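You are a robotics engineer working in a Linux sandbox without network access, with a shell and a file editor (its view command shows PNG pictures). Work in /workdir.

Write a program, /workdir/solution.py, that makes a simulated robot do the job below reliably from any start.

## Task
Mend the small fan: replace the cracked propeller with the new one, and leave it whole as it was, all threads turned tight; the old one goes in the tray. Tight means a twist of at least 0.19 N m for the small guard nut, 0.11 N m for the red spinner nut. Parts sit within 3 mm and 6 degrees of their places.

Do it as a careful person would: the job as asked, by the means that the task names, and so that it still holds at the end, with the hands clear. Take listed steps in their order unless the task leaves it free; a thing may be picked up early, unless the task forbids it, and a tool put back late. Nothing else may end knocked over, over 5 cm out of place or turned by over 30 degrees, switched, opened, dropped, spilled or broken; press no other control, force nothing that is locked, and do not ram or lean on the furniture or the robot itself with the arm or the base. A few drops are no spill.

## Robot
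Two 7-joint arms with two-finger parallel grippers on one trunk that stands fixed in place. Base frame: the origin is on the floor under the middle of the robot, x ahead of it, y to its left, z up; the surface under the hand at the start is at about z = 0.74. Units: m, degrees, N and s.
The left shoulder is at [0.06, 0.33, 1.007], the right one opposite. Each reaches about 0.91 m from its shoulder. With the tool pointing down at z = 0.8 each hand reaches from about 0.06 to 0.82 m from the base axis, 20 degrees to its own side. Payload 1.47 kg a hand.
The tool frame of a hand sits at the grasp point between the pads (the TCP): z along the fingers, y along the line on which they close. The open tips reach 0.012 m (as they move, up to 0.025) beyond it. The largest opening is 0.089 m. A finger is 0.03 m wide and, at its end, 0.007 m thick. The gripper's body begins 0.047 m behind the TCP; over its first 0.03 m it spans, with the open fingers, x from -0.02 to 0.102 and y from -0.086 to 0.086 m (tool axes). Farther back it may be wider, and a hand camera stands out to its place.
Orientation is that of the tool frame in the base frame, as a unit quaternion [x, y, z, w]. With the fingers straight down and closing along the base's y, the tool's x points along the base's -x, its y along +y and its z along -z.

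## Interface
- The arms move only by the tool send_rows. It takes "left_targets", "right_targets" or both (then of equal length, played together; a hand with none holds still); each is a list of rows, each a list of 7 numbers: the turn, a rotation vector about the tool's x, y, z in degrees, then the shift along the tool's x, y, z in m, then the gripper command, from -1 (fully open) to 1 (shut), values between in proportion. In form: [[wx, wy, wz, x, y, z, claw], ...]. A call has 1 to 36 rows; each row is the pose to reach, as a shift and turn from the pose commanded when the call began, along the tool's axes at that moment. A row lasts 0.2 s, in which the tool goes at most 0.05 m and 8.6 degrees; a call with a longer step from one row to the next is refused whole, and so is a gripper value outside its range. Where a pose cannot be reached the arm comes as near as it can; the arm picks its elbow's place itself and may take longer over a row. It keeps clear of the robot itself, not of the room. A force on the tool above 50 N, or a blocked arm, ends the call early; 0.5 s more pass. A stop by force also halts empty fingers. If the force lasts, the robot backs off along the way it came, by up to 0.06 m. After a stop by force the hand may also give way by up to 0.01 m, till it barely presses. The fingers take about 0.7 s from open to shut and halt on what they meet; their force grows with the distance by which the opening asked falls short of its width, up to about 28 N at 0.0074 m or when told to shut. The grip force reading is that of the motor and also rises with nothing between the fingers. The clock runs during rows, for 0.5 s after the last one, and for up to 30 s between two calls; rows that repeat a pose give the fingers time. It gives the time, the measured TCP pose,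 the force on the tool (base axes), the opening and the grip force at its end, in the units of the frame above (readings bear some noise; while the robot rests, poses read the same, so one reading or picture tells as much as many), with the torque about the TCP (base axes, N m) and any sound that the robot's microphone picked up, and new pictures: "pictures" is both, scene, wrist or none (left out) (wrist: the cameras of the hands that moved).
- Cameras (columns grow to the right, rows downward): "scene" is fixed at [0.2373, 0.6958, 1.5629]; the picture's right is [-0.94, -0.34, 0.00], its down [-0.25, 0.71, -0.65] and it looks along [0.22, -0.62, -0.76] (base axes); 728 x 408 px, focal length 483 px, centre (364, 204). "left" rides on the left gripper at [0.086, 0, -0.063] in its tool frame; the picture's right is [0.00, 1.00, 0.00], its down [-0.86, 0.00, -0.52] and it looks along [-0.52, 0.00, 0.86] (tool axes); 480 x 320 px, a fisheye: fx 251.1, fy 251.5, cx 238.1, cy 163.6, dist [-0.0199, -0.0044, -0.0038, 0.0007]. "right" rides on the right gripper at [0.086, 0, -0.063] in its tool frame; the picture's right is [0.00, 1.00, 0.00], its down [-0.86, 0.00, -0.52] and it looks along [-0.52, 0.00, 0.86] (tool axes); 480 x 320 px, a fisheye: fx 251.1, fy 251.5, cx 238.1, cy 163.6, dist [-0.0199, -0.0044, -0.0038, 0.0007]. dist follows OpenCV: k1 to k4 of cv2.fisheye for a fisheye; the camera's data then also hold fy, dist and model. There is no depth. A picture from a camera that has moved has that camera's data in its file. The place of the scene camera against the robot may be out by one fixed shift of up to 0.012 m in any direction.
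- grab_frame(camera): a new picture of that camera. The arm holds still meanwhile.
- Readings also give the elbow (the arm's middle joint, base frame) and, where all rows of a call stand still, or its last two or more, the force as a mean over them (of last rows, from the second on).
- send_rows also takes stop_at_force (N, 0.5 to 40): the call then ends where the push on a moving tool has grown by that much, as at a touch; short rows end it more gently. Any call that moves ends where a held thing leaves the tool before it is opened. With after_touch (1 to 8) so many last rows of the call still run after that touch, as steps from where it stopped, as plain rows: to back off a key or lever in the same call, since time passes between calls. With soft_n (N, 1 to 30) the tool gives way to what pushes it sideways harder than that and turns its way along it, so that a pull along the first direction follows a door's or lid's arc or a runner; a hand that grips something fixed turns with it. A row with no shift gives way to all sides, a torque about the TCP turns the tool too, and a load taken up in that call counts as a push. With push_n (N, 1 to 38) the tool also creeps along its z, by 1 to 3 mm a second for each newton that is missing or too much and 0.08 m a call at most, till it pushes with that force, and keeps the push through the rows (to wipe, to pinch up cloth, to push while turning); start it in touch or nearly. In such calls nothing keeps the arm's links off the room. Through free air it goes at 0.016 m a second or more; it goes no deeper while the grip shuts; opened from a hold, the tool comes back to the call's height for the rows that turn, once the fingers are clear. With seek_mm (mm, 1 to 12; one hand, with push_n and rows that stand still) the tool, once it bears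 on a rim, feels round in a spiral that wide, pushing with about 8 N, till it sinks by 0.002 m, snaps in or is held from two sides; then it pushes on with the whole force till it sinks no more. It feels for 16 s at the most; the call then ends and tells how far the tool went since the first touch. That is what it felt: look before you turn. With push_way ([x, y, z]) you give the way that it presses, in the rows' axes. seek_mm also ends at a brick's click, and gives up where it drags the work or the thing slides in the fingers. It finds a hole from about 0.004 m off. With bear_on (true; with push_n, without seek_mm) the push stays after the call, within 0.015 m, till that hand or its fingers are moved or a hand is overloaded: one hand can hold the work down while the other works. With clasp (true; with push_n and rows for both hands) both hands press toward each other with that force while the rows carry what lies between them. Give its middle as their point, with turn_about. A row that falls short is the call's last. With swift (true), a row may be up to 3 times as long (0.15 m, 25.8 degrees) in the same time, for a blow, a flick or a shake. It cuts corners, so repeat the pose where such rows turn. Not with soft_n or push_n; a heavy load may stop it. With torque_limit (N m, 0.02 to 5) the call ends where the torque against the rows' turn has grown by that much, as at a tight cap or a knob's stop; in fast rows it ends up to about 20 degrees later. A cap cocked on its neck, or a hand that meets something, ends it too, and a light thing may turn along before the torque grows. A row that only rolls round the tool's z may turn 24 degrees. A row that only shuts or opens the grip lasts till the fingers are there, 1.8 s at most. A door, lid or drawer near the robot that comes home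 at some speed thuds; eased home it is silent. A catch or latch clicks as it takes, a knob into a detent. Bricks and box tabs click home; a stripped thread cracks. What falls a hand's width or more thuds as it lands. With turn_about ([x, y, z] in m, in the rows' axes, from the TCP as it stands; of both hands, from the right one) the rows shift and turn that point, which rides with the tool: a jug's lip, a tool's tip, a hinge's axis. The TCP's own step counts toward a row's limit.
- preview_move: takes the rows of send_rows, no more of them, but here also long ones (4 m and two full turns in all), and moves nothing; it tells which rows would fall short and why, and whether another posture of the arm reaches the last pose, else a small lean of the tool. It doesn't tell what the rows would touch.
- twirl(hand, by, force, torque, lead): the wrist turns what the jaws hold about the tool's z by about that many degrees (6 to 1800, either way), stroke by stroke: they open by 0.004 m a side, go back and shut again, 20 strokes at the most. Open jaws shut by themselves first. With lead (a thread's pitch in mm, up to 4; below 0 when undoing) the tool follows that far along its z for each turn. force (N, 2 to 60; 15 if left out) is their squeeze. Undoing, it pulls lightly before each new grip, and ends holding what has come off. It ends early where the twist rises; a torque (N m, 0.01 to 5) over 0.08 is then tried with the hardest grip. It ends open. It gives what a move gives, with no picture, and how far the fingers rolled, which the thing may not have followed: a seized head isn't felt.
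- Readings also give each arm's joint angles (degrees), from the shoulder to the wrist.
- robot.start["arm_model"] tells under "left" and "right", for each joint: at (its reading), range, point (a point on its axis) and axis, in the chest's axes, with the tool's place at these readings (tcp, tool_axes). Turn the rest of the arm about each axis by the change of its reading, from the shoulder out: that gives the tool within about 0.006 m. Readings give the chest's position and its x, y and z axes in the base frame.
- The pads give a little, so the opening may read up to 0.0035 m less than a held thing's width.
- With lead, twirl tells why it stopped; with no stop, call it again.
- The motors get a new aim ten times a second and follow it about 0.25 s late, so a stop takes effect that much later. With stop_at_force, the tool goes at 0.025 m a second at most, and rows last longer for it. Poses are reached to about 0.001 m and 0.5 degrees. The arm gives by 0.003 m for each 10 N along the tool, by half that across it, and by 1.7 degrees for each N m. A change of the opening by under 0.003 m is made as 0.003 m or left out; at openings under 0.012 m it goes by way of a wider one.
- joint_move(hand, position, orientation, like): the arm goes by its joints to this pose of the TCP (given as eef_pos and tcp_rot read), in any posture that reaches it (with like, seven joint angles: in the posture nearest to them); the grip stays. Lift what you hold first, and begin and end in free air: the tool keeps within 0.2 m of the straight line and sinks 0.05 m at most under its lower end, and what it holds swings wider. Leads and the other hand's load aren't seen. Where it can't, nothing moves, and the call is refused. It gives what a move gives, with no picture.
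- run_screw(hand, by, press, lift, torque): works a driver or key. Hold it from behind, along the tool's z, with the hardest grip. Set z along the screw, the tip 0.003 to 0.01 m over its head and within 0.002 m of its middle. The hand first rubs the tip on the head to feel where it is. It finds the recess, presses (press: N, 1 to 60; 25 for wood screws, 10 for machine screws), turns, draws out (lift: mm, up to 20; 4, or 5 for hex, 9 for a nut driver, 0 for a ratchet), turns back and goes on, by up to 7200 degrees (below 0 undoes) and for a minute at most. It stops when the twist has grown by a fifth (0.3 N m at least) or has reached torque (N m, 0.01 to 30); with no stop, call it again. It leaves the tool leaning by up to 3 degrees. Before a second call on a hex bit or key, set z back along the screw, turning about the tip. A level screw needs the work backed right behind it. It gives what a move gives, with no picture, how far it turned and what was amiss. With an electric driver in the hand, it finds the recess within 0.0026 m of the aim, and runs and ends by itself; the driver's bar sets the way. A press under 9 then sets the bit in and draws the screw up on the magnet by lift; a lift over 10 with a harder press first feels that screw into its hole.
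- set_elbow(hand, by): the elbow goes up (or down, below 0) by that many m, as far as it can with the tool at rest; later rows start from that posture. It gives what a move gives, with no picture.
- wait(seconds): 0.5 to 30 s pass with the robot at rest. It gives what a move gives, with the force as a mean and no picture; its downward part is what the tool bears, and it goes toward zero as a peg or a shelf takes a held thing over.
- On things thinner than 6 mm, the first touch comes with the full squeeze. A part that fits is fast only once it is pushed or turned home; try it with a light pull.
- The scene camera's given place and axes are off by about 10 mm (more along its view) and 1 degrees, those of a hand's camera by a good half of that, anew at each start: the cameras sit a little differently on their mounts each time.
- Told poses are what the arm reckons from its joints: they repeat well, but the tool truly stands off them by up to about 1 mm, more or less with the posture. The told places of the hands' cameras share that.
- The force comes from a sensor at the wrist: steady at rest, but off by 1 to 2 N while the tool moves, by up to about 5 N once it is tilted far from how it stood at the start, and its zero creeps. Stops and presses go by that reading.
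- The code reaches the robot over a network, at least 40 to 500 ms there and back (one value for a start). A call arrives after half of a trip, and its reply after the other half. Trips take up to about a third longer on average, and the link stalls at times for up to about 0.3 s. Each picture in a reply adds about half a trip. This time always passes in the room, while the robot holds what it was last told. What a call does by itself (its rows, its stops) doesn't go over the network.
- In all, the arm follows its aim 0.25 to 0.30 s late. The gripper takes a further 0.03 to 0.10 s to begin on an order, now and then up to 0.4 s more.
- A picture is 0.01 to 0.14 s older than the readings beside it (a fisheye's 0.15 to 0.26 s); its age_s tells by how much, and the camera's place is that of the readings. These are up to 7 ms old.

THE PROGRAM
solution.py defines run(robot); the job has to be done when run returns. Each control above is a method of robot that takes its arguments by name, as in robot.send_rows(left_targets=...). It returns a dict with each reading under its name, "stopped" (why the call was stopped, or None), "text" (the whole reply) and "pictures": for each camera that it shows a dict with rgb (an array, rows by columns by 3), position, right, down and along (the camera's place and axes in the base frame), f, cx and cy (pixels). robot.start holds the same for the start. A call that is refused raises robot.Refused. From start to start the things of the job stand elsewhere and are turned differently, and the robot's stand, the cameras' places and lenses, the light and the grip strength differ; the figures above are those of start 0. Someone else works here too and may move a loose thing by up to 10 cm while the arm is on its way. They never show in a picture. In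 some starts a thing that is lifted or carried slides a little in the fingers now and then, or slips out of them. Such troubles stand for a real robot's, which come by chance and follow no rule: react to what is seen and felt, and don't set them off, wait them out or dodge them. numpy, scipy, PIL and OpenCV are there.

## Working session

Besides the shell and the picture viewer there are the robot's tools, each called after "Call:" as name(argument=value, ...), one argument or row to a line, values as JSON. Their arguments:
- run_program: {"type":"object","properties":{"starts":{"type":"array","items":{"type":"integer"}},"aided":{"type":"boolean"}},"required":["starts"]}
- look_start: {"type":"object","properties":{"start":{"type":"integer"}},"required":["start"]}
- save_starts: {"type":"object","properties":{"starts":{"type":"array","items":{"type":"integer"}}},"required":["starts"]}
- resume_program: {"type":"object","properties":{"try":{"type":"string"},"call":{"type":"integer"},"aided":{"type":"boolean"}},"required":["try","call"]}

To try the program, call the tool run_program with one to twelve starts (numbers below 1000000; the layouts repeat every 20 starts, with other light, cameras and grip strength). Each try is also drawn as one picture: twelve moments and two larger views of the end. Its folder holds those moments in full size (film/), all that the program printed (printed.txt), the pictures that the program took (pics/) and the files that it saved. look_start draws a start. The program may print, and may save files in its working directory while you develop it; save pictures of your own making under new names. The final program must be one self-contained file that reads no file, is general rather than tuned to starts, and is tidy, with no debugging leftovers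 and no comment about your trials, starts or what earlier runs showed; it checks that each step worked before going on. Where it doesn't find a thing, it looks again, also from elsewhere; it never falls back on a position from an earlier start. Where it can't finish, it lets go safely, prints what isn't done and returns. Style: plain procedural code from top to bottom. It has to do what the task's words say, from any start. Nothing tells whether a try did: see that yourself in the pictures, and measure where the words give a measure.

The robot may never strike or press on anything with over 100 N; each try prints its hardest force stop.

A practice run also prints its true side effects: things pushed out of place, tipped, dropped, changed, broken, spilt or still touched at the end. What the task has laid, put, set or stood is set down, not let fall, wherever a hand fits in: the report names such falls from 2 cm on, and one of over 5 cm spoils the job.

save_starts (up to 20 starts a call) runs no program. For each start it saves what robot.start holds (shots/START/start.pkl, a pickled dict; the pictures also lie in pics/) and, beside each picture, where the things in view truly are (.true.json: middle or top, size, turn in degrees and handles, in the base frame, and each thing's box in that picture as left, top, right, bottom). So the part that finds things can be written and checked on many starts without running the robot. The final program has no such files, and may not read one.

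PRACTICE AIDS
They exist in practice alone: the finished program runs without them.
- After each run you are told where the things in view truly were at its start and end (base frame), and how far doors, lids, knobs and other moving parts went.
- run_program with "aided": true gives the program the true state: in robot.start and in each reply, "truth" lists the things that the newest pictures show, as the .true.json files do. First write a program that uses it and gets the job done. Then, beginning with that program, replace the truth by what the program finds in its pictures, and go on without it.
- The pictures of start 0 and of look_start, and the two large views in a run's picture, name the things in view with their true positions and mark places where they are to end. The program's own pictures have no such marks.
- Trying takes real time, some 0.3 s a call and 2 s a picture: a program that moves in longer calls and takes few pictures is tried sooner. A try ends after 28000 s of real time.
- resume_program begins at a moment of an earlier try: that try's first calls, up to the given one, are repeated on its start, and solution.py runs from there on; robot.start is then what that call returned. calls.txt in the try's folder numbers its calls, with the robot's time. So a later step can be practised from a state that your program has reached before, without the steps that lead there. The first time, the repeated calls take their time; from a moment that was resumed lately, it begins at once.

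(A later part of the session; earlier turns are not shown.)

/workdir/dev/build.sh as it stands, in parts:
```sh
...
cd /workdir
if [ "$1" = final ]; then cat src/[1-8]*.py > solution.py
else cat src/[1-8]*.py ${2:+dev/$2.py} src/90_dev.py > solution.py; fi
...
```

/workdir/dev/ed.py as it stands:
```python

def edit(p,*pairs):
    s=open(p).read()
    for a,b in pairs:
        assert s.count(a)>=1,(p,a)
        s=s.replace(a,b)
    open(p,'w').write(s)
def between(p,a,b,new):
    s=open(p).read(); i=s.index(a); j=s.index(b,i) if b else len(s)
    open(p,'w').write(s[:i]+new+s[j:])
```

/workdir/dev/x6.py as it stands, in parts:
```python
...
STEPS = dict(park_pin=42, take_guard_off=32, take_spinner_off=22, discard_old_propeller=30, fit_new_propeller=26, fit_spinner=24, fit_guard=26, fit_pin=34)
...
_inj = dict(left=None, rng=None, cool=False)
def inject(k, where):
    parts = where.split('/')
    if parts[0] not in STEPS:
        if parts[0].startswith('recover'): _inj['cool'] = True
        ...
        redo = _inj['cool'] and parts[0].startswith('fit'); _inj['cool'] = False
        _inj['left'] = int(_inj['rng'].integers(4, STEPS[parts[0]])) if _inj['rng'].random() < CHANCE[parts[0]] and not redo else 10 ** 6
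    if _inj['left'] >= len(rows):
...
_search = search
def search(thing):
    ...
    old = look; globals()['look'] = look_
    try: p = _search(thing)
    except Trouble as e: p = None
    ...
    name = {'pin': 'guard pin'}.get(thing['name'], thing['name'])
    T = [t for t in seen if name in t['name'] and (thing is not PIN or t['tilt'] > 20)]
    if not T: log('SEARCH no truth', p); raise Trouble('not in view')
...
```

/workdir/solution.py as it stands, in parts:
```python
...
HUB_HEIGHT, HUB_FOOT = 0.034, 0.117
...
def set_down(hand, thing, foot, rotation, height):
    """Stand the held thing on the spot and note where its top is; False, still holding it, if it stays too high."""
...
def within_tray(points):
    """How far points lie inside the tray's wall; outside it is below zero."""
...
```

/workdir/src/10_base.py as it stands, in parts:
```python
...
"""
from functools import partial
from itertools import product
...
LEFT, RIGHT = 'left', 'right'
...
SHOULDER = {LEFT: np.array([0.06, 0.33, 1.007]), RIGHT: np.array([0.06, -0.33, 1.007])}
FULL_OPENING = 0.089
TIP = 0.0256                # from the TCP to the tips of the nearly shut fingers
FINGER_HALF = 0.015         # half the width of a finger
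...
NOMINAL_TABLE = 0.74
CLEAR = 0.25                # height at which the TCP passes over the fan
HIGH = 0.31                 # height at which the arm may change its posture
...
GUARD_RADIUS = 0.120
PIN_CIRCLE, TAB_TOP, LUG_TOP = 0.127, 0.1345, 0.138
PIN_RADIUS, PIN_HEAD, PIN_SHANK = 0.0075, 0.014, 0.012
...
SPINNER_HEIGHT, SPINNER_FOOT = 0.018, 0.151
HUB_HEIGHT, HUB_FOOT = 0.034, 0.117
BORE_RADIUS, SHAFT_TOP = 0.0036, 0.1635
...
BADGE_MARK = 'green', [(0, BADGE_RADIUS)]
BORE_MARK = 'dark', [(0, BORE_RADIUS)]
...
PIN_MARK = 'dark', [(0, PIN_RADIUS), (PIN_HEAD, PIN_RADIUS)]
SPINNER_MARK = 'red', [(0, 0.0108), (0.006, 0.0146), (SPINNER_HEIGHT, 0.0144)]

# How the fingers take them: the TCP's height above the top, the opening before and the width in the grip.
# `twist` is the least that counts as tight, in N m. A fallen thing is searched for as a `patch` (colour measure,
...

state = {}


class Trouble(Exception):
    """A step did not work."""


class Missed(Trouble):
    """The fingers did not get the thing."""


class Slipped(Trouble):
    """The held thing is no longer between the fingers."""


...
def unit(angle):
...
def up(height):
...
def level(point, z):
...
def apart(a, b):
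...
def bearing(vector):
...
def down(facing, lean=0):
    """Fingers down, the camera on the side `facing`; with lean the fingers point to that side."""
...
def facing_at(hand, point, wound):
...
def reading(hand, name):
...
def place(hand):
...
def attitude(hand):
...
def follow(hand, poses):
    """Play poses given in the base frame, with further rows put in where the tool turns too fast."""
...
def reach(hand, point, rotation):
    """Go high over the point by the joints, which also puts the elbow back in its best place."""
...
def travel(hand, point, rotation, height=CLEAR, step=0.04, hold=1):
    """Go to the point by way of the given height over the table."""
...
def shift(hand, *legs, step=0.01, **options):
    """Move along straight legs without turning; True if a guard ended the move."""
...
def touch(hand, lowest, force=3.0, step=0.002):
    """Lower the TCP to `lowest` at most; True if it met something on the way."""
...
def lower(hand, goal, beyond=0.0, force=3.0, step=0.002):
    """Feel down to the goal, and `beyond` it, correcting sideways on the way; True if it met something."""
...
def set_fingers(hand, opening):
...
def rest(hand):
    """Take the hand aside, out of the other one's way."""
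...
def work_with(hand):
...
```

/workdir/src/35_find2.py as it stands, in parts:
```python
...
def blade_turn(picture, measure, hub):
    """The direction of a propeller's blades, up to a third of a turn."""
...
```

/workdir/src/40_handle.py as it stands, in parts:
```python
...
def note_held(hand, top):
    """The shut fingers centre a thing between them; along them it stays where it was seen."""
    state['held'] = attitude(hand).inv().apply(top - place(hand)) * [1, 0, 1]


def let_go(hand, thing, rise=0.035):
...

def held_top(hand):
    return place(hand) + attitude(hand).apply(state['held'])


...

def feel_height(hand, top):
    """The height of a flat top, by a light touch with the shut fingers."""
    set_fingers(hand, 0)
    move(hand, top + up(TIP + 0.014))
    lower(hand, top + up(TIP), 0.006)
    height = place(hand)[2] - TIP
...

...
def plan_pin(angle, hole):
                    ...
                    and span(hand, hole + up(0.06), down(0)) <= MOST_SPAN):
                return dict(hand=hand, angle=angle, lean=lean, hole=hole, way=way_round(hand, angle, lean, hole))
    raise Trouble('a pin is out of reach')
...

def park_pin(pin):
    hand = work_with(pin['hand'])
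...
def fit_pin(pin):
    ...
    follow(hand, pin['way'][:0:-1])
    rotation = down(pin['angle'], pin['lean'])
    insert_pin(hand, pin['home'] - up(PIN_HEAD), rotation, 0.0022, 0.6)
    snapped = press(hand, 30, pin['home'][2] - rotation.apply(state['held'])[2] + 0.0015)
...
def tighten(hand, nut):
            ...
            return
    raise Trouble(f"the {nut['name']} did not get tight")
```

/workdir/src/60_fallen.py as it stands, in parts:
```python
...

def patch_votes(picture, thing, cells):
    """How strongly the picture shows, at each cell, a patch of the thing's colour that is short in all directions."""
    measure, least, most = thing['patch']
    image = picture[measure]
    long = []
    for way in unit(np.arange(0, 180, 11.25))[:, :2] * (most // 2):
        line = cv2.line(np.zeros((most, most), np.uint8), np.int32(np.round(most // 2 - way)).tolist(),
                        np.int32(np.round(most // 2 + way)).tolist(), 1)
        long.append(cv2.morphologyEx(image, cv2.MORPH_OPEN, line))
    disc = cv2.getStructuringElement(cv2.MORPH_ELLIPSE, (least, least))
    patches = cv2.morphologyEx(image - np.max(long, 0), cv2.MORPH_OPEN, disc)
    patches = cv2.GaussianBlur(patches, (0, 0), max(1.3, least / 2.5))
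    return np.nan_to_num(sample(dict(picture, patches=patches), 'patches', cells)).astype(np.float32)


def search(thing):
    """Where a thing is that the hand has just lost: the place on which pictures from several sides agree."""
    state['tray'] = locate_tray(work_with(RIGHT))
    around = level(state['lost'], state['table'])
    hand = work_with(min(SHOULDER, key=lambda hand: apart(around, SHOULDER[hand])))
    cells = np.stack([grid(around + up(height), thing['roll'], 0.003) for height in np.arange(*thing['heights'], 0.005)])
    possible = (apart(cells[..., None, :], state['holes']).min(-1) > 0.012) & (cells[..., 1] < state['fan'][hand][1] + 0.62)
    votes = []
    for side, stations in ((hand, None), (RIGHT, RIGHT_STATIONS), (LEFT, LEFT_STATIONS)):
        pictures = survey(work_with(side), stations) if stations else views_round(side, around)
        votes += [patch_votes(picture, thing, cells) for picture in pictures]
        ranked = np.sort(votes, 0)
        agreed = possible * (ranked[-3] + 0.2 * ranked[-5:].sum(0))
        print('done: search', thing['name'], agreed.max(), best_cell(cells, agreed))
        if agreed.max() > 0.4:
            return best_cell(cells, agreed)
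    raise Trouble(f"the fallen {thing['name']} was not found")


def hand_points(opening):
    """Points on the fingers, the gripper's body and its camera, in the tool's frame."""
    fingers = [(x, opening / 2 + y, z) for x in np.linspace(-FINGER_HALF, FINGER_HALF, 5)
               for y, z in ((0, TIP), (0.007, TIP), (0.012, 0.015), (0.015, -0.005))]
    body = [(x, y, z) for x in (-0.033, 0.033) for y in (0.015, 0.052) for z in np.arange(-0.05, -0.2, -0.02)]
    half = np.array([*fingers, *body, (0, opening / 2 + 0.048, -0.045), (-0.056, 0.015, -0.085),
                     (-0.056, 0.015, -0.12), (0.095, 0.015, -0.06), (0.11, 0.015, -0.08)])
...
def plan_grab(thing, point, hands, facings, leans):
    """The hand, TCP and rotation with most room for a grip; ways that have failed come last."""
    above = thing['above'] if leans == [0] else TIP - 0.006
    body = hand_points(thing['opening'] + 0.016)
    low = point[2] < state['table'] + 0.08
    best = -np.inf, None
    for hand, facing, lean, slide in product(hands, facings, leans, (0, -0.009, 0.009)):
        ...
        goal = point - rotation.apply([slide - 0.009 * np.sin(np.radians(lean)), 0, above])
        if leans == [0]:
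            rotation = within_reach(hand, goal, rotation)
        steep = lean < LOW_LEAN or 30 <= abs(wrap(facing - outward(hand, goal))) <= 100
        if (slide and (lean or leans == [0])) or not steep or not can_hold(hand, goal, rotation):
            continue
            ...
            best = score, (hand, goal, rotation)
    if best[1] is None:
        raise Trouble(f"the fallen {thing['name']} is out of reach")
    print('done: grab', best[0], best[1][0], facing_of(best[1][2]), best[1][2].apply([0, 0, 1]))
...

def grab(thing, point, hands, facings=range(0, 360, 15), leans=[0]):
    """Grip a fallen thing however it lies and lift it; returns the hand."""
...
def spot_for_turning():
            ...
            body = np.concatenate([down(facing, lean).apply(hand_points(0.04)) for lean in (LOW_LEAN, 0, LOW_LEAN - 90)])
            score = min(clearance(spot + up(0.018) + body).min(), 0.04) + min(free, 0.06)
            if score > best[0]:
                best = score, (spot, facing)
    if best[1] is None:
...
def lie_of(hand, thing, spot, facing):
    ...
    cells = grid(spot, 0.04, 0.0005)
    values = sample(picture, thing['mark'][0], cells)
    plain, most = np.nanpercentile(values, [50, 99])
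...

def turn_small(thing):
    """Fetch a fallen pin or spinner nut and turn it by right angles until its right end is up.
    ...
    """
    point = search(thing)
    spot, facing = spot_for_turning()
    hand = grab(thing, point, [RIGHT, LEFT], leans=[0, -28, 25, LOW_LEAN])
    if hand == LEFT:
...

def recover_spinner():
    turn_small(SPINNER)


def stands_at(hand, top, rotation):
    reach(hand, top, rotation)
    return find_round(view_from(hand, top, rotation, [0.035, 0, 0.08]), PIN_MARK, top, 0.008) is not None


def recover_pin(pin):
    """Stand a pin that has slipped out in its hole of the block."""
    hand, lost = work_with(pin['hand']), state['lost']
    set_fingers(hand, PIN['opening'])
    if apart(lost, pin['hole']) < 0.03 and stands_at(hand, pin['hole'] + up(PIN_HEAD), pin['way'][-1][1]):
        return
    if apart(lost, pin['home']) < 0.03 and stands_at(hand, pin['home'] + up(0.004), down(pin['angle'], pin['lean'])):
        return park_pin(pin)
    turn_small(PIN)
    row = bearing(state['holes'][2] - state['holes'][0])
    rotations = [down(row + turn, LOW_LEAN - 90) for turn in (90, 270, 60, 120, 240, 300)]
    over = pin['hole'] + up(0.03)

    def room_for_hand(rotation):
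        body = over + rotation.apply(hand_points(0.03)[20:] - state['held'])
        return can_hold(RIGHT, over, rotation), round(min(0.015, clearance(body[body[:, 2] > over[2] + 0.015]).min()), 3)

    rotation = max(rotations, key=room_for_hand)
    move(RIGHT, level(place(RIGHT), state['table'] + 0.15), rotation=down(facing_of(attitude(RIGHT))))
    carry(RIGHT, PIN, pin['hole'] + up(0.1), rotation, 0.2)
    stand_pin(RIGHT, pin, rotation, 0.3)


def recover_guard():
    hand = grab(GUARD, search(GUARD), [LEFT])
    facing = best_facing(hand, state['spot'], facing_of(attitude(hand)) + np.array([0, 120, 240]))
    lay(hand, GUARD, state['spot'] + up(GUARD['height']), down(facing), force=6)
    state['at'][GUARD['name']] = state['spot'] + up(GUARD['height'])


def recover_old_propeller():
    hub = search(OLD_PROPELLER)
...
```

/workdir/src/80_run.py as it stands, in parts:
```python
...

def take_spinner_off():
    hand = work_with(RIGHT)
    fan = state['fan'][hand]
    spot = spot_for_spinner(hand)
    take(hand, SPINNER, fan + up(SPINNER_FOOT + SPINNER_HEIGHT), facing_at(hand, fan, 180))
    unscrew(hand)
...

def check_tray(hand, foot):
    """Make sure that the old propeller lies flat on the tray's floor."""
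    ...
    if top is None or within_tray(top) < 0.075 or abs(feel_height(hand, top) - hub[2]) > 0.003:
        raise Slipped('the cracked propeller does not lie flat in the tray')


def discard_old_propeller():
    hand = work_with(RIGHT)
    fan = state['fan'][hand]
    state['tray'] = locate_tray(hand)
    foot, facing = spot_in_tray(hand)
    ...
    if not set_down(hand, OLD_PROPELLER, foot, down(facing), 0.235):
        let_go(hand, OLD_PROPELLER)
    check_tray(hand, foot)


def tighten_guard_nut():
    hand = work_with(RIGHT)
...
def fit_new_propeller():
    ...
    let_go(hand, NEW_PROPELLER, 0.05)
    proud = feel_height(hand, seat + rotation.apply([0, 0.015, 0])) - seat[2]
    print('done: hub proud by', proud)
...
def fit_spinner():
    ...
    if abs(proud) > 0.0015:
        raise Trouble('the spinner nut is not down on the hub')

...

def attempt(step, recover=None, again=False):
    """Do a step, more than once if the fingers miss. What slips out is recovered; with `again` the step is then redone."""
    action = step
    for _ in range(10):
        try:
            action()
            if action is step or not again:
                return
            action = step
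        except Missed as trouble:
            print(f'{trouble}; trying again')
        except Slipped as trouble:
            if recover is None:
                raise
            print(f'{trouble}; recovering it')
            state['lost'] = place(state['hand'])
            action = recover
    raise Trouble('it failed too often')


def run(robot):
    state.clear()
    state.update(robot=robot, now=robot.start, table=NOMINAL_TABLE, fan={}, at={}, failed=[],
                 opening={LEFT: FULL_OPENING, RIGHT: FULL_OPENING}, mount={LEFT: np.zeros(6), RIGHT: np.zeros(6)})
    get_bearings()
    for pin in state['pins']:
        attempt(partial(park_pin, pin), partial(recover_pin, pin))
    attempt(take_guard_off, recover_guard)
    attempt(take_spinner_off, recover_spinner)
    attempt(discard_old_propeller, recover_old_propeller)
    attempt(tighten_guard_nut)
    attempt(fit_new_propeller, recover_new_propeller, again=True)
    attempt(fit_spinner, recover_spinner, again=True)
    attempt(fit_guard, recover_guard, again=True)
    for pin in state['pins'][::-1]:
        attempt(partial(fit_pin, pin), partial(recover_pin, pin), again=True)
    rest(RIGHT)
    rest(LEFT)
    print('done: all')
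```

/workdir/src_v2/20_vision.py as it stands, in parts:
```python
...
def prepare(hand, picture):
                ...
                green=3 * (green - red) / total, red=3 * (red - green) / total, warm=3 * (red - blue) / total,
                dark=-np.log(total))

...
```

```bash
cd /workdir && cp -r src src_v3 && python - <<'E'
import sys; sys.path.insert(0,'dev')
from ed import *
import glob
# ---- base
between('src/10_base.py',"# How the fingers take them","state = {}",'''# How the fingers take them: the TCP's height `above` the top, the `opening` before and the `width` in the grip.
# `twist` is the least that counts as tight, in N m. A thing that has fallen is searched for as far off as it may
# `roll`, between two `heights`, as a `patch` (colour measure, least and most width in pixels, usual strength)
# on a `ground` (colour measure, least value).
GUARD = dict(name='front guard', mark=BADGE_MARK, height=0.060, radius=0.137, above=0.0115, opening=0.050, width=0.040,
             roll=0.24, heights=(0.05, 0.23), patch=('green', 9, 45, 0.6), ground=('green', -0.2))
SPINNER = dict(name='spinner nut', mark=SPINNER_MARK, height=SPINNER_HEIGHT, radius=0.03, above=0.0085, opening=0.042,
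               width=0.029, twist=0.11, roll=0.36, heights=(0.011, 0.19), patch=('red', 9, 41, 1.2), ground=('red', -0.3))
OLD_PROPELLER = dict(name='cracked propeller', mark=BORE_MARK, height=HUB_HEIGHT, radius=0.102, above=0.0135,
                     opening=0.056, width=0.0424, roll=0.2, heights=(0.03, 0.2), patch=('dark', 3, 13, 0.9),
                     ground=('warm', 0.35))
NEW_PROPELLER = dict(OLD_PROPELLER, name='new propeller', patch=('dark', 3, 13, 0.7), ground=('green', 0.25))
GUARD_NUT = dict(name='guard nut', above=0.012, opening=0.062, width=0.049, twist=0.19)
PIN = dict(name='pin', mark=PIN_MARK, radius=0.03, opening=0.021, width=2 * PIN_RADIUS,
           roll=0.36, heights=(0.008, 0.026), patch=('black', 5, 27, 1.4), ground=('warm', 0.35))

''')
edit('src/10_base.py',('''class Missed(Trouble):
    """The fingers did not get the thing."""


''',''),('"""The held thing is no longer between the fingers."""','"""A thing has left the fingers, or is not where they put it."""'))
for f in glob.glob('src/[1-8]*.py'):
    s=open(f).read().replace('Missed(','Trouble('); open(f,'w').write(s)
edit('src/20_vision.py',("dark=-np.log(total))","dark=-np.log(total), black=-np.log(total) - 3 * (red - blue) / total)"))
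# ---- handling
edit('src/40_handle.py',
("""    state['held'] = attitude(hand).inv().apply(top - place(hand)) * [1, 0, 1]
""","""    state['held'] = attitude(hand).inv().apply(top - place(hand)) * [1, 0, 1]
    state['taken'] = place(hand), attitude(hand)
"""),
('''def held_top(hand):''','''def put_back(hand):
    """Leave what the hand holds where it was taken, or where it is if it does not come free, and draw back."""
    if state['opening'][hand] == 0 and reading(hand, 'opening') > 0.003 and 'taken' in state:
        point, rotation = state.pop('taken')
        if apart(place(hand), point) > 0.01 and not shift(hand, up(0.05), step=0.005, stop_at_force=8):
            travel(hand, point + up(0.05), rotation, HIGH)
        touch(hand, point[2] - 0.005)
        set_fingers(hand, reading(hand, 'opening') + 0.012)
    if place(hand)[2] < state['table'] + CLEAR:
        shift(hand, attitude(hand).apply([0, 0, -0.05]), stop_at_force=8)


def held_top(hand):'''),
("""                return dict(hand=hand, angle=angle, lean=lean, hole=hole, way=way_round(hand, angle, lean, hole))""",
"""                home = state['fan'][hand] + PIN_CIRCLE * unit(angle) + up(TAB_TOP + PIN_HEAD)
                return dict(hand=hand, angle=angle, lean=lean, home=home, hole=hole, way=way_round(hand, angle, lean, hole))"""),
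("raise Trouble('a pin is not where it should be')","raise Slipped('a pin is not where it should be')"),
("""            return
    raise Trouble(f"the {nut['name']} did not get tight")""","""            return
    let_go(hand, nut)
    raise Trouble(f"the {nut['name']} did not get tight")"""),
)
between('src/40_handle.py',"def park_pin(pin):","    rotation = down(pin['angle'], pin['lean'])\n    insert_pin",'''def park_pin(pin, top=None):
    """Draw a pin out of its lug and stand it in the block; `top` is given if it stands loose on the lug."""
    hand = work_with(pin['hand'])
    seen = grip_pin(hand, pin['home'] if top is None else top, down(pin['angle'], pin['lean']),
                    TAB_TOP + PIN_HEAD - LUG_TOP, 0.003)
    if top is None:
        pin['home'] = seen
    shift(hand, up(0.036), step=0.003)
    check_held(hand, PIN)
    follow(hand, pin['way'][1:])
    stand_pin(hand, pin, pin['way'][-1][1], 1.0)


def take_from_block(pin, top):
    hand = work_with(pin['hand'])
    depth = PIN_HEAD - 0.0012 - (FINGER_HALF + PIN_INSET) * np.sin(np.radians(pin['lean']))
    grip_pin(hand, top, pin['way'][-1][1], depth, 0)
    shift(hand, up(0.02), step=0.005)
    return hand


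def fit_pin(pin):
    hand = take_from_block(pin, pin['hole'] + up(PIN_HEAD))
    follow(hand, pin['way'][:0:-1])
''')
# ---- fallen
between('src/60_fallen.py',"def patch_votes","def hand_points",'''def patch_votes(picture, thing, cells):
    """How strongly the picture shows, at each cell, a patch of the thing's colour that is short in all directions."""
    measure, least, most, usual = thing['patch']
    image = picture[measure]
    long = []
    for way in unit(np.arange(0, 180, 11.25))[:, :2] * (most // 2):
        line = cv2.line(np.zeros((most, most), np.uint8), np.int32(np.round(most // 2 - way)).tolist(),
                        np.int32(np.round(most // 2 + way)).tolist(), 1)
        long.append(cv2.morphologyEx(image, cv2.MORPH_OPEN, line))
    disc = cv2.getStructuringElement(cv2.MORPH_ELLIPSE, (least, least))
    patches = cv2.morphologyEx(image - np.max(long, 0), cv2.MORPH_OPEN, disc)
    patches = cv2.GaussianBlur(patches, (0, 0), max(1.3, least / 2.5))
    ground = cv2.blur(np.float32(picture[thing['ground'][0]] > thing['ground'][1]), (most, most))
    patches *= np.minimum(ground / 0.6, 1) ** 2 / usual
    return np.nan_to_num(sample(dict(picture, patches=patches), 'patches', cells)).astype(np.float32)


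def search(thing, others):
    """Where a thing is that the hand has just lost: the place on which pictures from several sides agree.

    The `others` are places of things that look alike.
    """
    state['tray'] = locate_tray(work_with(RIGHT))
    around = level(state['lost'], state['table'])
    hand = work_with(min(SHOULDER, key=lambda hand: apart(around, SHOULDER[hand])))
    cells = np.stack([grid(around + up(height), thing['roll'], 0.003) for height in np.arange(*thing['heights'], 0.005)])
    possible = cells[0, ..., 1] < state['fan'][hand][1] + 0.62
    for other in others:
        possible &= apart(cells[0], other) > 0.017
    votes = []
    for side, stations, needed in ((hand, None, 0.7), (RIGHT, RIGHT_STATIONS, 0.6), (LEFT, LEFT_STATIONS, 0.4)):
        pictures = survey(work_with(side), stations) if stations else views_round(side, around)
        votes += [patch_votes(picture, thing, cells) for picture in pictures]
        ranked = np.sort(votes, 0)
        agreed = possible * (ranked[-3] + 0.2 * ranked[-5:].sum(0))
        print('done: search', thing['name'], agreed.max(), best_cell(cells, agreed))
        if agreed.max() > needed:
            return best_cell(cells, agreed)
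    raise Trouble(f"the fallen {thing['name']} was not found")


''')
edit('src/60_fallen.py',
("    above = thing['above'] if leans == [0] else TIP - 0.006\n","    square = len(leans) == 1\n    above = thing['above'] if square else TIP - 0.006\n"),
("        if leans == [0]:\n","        if square:\n"),
("(lean or leans == [0])","(lean or square)"),
("    if best[1] is None:\n        raise Trouble(f\"the fallen {thing['name']} is out of reach\")","    if best[1] is None:\n        raise Trouble(f\"the fingers cannot get at the fallen {thing['name']}\")"),
("    low = point[2] < state['table'] + 0.08\n    best = -np.inf, None","    low = point[2] < state['table'] + 0.08\n    best = -0.018, None"),
("leans=[0]):","leans=(0,)):"),
("+ min(free, 0.06)","+ min(free, 0.09)"),
("def turn_small(thing):","def turn_small(thing, point):"),
("    point = search(thing)\n    spot, facing","    spot, facing"),
("leans=[0, -28, 25, LOW_LEAN]","leans=(0, -28, 25, LOW_LEAN)"),
("    values = sample(picture, thing['mark'][0], cells)","    values = sample(picture, thing['patch'][0], cells)"),
)
between('src/60_fallen.py',"def recover_spinner","    row = bearing(state['holes'][2]",'''def recover_spinner():
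    """Stand the spinner nut on the table, wherever it has come to rest."""
    fan = state['fan'][RIGHT]
    point = search(SPINNER, [])
    if apart(point, fan) < 0.008 and point[2] > fan[2] + SPINNER_FOOT:
        hand = work_with(RIGHT)
        reach(hand, point, down(facing_at(hand, fan, 180)))
        return take_spinner_off(feel_height(hand, level(fan, fan[2] + SHAFT_TOP + SPINNER_HEIGHT), 0.018))
    if apart(point, fan) < GUARD_RADIUS and point[2] > fan[2] + 0.08 and OLD_PROPELLER['name'] not in state['at']:
        attempt(discard_old_propeller, recover_old_propeller)
        state['lost'] = point
        point = search(SPINNER, [])
    turn_small(SPINNER, point)


def upright_pin(hand, top, rotation):
    """From two views, the top of a pin that stands on its shank near `top`, or None."""
    set_fingers(hand, 0.06)
    reach(hand, top, rotation)
    sights = []
    for offset in ([0.06, 0, 0.09], [-0.015, 0, 0.065]):
        picture = view_from(hand, top, rotation, offset)
        seen = find_round(picture, PIN_MARK, top, 0.017)
        if seen is None:
            return None
        ray = camera(picture)[0] - seen
        sights.append((seen, ray / ray[2]))
    (first, steep), (second, flat) = sights
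    top = first + steep * ((second - first) @ (steep - flat)) / np.sum((steep - flat) ** 2)
    away = unit(bearing(-flat))
    head, shank, ground = sample(picture, 'dark', top + np.outer([0, 0.0103, 0.02], away))
    print('done: upright pin', top, head, shank, ground)
    return top if shank < (head + ground) / 2 else None


def recover_pin(pin):
    """Stand a pin that has slipped out in its hole of the block."""
    hand, seated = work_with(pin['hand']), pin['hole'] + up(PIN_HEAD)
    if apart(state['lost'], pin['home']) < 0.08:
        top = upright_pin(hand, pin['home'] + up(0.005), down(pin['angle'], pin['lean']))
        if top is not None:
            return park_pin(pin, top)
    if apart(state['lost'], seated) < 0.08:
        top = upright_pin(hand, seated + up(0.005), pin['way'][-1][1])
        if top is not None and np.linalg.norm(top - seated) < 0.004:
            return
        if top is not None:
            return stand_pin(take_from_block(pin, top), pin, pin['way'][-1][1], 1.0)
    others = [other['hole'] for other in state['pins'] if other is not pin] + list(state['at'].values())
    turn_small(PIN, search(PIN, others))
''')
edit('src/60_fallen.py',("search(GUARD), [LEFT]","search(GUARD, []), [LEFT]"))
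between('src/60_fallen.py',"def recover_old_propeller",None,'''def grab_propeller(thing, hub, hand):
    """Grip a fallen propeller by its hub, with a blade on the camera's side."""
    rotation = down(facing_at(work_with(hand), hub, 100))
    reach(hand, hub, rotation)
    picture = view_from(hand, hub, rotation, [0, 0, 0.17])
    ring = hub + 0.013 * unit(np.arange(0, 360, 10))
    unlike = sum(np.abs(picture[measure] - np.nanmedian(sample(picture, measure, ring))) for measure in ('green', 'warm'))
    turn = blade_turn(dict(picture, like=-unlike.clip(0.1, 0.4)), 'like', hub)
    return grab(thing, hub, [hand], turn + np.array([0, 120, 240]))


def recover_old_propeller():
    hand = grab_propeller(OLD_PROPELLER, search(OLD_PROPELLER, state['holes']), RIGHT)
    foot, facing = spot_in_tray(hand)
    lay(hand, OLD_PROPELLER, foot + up(HUB_HEIGHT), down(facing), force=6)
    check_tray(hand, foot)


def recover_new_propeller():
    """Lay the new propeller back where it was, unless it has fallen flat on the open table."""
    hub = search(NEW_PROPELLER, [])
    if hub[2] > state['table'] + HUB_HEIGHT + 0.006 or apart(hub, state['fan'][LEFT]) < 0.2:
        hand = grab_propeller(NEW_PROPELLER, hub, LEFT)
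        home = state['at'][NEW_PROPELLER['name']]
        lay(hand, NEW_PROPELLER, home, down(best_facing(hand, home, np.arange(0, 360, 15))), force=6)


''')
edit('src/40_handle.py',("def feel_height(hand, top):\n    \"\"\"The height of a flat top, by a light touch with the shut fingers.\"\"\"","def feel_height(hand, top, beyond=0.006):\n    \"\"\"The height of a flat top, by a light touch with the shut fingers.\"\"\""),
("    lower(hand, top + up(TIP), 0.006)","    lower(hand, top + up(TIP), beyond)"))
# ---- run
edit('src/80_run.py',
("def take_spinner_off():\n    hand","def take_spinner_off(height=None):\n    \"\"\"Unscrew the spinner nut and stand it on the table; `height` is that of its top if it is not down on the hub.\"\"\"\n    hand"),
("    take(hand, SPINNER, fan + up(SPINNER_FOOT + SPINNER_HEIGHT), facing_at(hand, fan, 180))","    take(hand, SPINNER, level(fan, height or fan[2] + SPINNER_FOOT + SPINNER_HEIGHT), facing_at(hand, fan, 180))"),
("""        raise Slipped('the cracked propeller does not lie flat in the tray')
""","""        raise Slipped('the cracked propeller does not lie flat in the tray')
    state['at'][OLD_PROPELLER['name']] = top
"""),
("def discard_old_propeller():\n","def discard_old_propeller():\n    if OLD_PROPELLER['name'] in state['at']:\n        return\n"),
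("[0, 0.015, 0]","[0, 0.019, 0]"),
("raise Trouble('the spinner nut is not down on the hub')","raise Slipped('the spinner nut is not down on the hub')"),
)
between('src/80_run.py',"def attempt(",None,'''def attempt(step, recover=None, again=False):
    """Do a step, anew after any trouble. A thing that slips away is recovered; with `again` the step is then redone."""
    action = step
    for _ in range(8):
        try:
            action()
            if action is step or not again:
                return
            action = step
        except Trouble as trouble:
            print(f'{trouble}; trying again')
            if isinstance(trouble, Slipped) and recover:
                state['lost'], action = place(state['hand']), recover
            with suppress(Trouble):
                put_back(state['hand'])
    raise Trouble('too many tries have failed')


def park_pins():
    for pin in state['pins']:
        attempt(partial(park_pin, pin), partial(recover_pin, pin))


def fit_pins():
    for pin in state['pins'][::-1]:
        attempt(partial(fit_pin, pin), partial(recover_pin, pin), again=True)


def run(robot):
    state.clear()
    state.update(robot=robot, now=robot.start, hand=RIGHT, table=NOMINAL_TABLE, fan={}, at={}, failed=[],
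                 opening={LEFT: FULL_OPENING, RIGHT: FULL_OPENING}, mount={LEFT: np.zeros(6), RIGHT: np.zeros(6)})
    steps = [
        ('find the fan and the pin block', partial(attempt, get_bearings)),
        ('draw the guard pins', park_pins),
        ('take the front guard off', partial(attempt, take_guard_off, recover_guard)),
        ('take the spinner nut off', partial(attempt, take_spinner_off, recover_spinner)),
        ('lay the cracked propeller in the tray', partial(attempt, discard_old_propeller, recover_old_propeller)),
        ('tighten the guard nut', partial(attempt, tighten_guard_nut)),
        ('fit the new propeller', partial(attempt, fit_new_propeller, recover_new_propeller, again=True)),
        ('fit and tighten the spinner nut', partial(attempt, fit_spinner, recover_spinner, again=True)),
        ('fit the front guard', partial(attempt, fit_guard, recover_guard, again=True)),
        ('press the guard pins home', fit_pins),
    ]
    try:
        while steps:
            steps[0][1]()
            steps.pop(0)
        print('The fan is mended.')
    except (Trouble, robot.Refused) as trouble:
        print(f"Stopped: {trouble}. Not done: {'; '.join(name for name, _ in steps)}.")
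    for action, hand in ((put_back, state['hand']), (rest, state['hand']), (rest, RIGHT), (rest, LEFT)):
        with suppress(Trouble, robot.Refused):
            action(hand)
''')
edit('src/10_base.py',("from functools import partial","from contextlib import suppress\nfrom functools import partial"))
E
grep -n "state\['at'\]" src/*.py
```

```text
src/40_handle.py:111:    state['at'][thing['name']] = level(held_top(hand), top[2])
src/50_locate.py:56:    around = state['at'][GUARD['name']]
src/50_locate.py:70:    around = state['at'][SPINNER['name']]
src/60_fallen.py:203:            state['at'][thing['name']] = top
src/60_fallen.py:227:    if apart(point, fan) < GUARD_RADIUS and point[2] > fan[2] + 0.08 and OLD_PROPELLER['name'] not in state['at']:
src/60_fallen.py:267:    others = [other['hole'] for other in state['pins'] if other is not pin] + list(state['at'].values())
src/60_fallen.py:287:    state['at'][GUARD['name']] = state['spot'] + up(GUARD['height'])
src/60_fallen.py:313:        home = state['at'][NEW_PROPELLER['name']]
src/80_run.py:57:    state['at'][OLD_PROPELLER['name']] = top
src/80_run.py:61:    if OLD_PROPELLER['name'] in state['at']:
src/80_run.py:88:    state['at'][NEW_PROPELLER['name']] = hub
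```

```bash
cd /workdir && python - <<'E'
import sys; sys.path.insert(0,'dev')
from ed import *
between('src/80_run.py',"def check_tray","def tighten_guard_nut",'''def take_old_propeller_off():
    hand = work_with(RIGHT)
    fan = state['fan'][hand]
    state['tray'] = locate_tray(hand)
    foot, facing = spot_in_tray(hand)
    hub = fan + up(HUB_FOOT + HUB_HEIGHT)
    state['blades'] = blade_turn(view_from(hand, hub, down(facing_at(hand, fan, 100)), [0, 0, 0.14]), 'red', hub)
    take(hand, OLD_PROPELLER, hub, best_facing(hand, hub, state['blades'] + np.array([0, 120, 240])))
    shift(hand, up(0.05), step=0.006)
    if not set_down(hand, OLD_PROPELLER, foot, down(facing), 0.235):
        put_back(hand)
        raise Slipped('the cracked propeller did not go into the tray')


def check_tray():
    """Make sure that the old propeller lies flat on the tray's floor."""
    hand = work_with(RIGHT)
    hub = state['at'][OLD_PROPELLER['name']]
    state['tray'] = locate_tray(hand)
    rotation = down(bearing(hub - state['fan'][hand]))
    reach(hand, hub, rotation)
    top = find_round(view_from(hand, hub, rotation, [0.02, 0, 0.1]), BORE_MARK, hub, 0.015)
    if top is None or within_tray(top) < 0.075 or abs(feel_height(hand, top) - hub[2]) > 0.003:
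        raise Slipped('the cracked propeller does not lie flat in the tray')


def discard_old_propeller():
    if OLD_PROPELLER['name'] not in state['at']:
        attempt(take_old_propeller_off, recover_old_propeller)
    attempt(check_tray, recover_old_propeller, again=True)


''')
edit('src/80_run.py',("""        put_back(hand)
        raise Slipped('the cracked propeller did not go into the tray')""","""        let_go(hand, OLD_PROPELLER)
        raise Slipped('the cracked propeller did not go down into the tray')"""),
("partial(attempt, discard_old_propeller, recover_old_propeller)","discard_old_propeller"))
edit('src/60_fallen.py',("        attempt(discard_old_propeller, recover_old_propeller)\n","        discard_old_propeller()\n"),
("    check_tray(hand, foot)\n",""),
("    state['at'][GUARD['name']] = state['spot'] + up(GUARD['height'])\n",""),
("    state['lost'] = point\n\n\ndef spot_for_turning","    state['lost'] = state['at'][thing['name']] = point\n\n\ndef spot_for_turning"),
(" + list(state['at'].values())"," + [\n        top for name, top in state['at'].items() if name == OLD_PROPELLER['name']]"))
s=open('dev/x6.py').read()
s=s.replace("def search(thing):","def search(thing, others):").replace("_search(thing)","_search(thing, others)").replace('discard_old_propeller','take_old_propeller_off')
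s=s.replace("    parts = where.split('/')\n","    parts = [p for p in where.split('/') if p not in ('park_pins', 'fit_pins', 'discard_old_propeller')]\n")
s=s.replace("int(_inj['rng'].integers(4, STEPS[parts[0]]))","int(_inj['rng'].integers(4, STEPS[parts[0]] if _inj['rng'].random() < .3 else 18))")
s=s.replace("(thing is not PIN or t['tilt'] > 20)]","(thing is not PIN or t['tilt'] > 20 or (abs(t['centre'][2] - .757) > .002 and abs(t['centre'][2] - .876) > .002))]")
open('dev/x6.py','w').write(s)
E
dev/build.sh dev && python -m pyflakes src/../solution.py 2>&1 | head
```

```text
1604 solution.py
python3.13: No module named pyflakes
```

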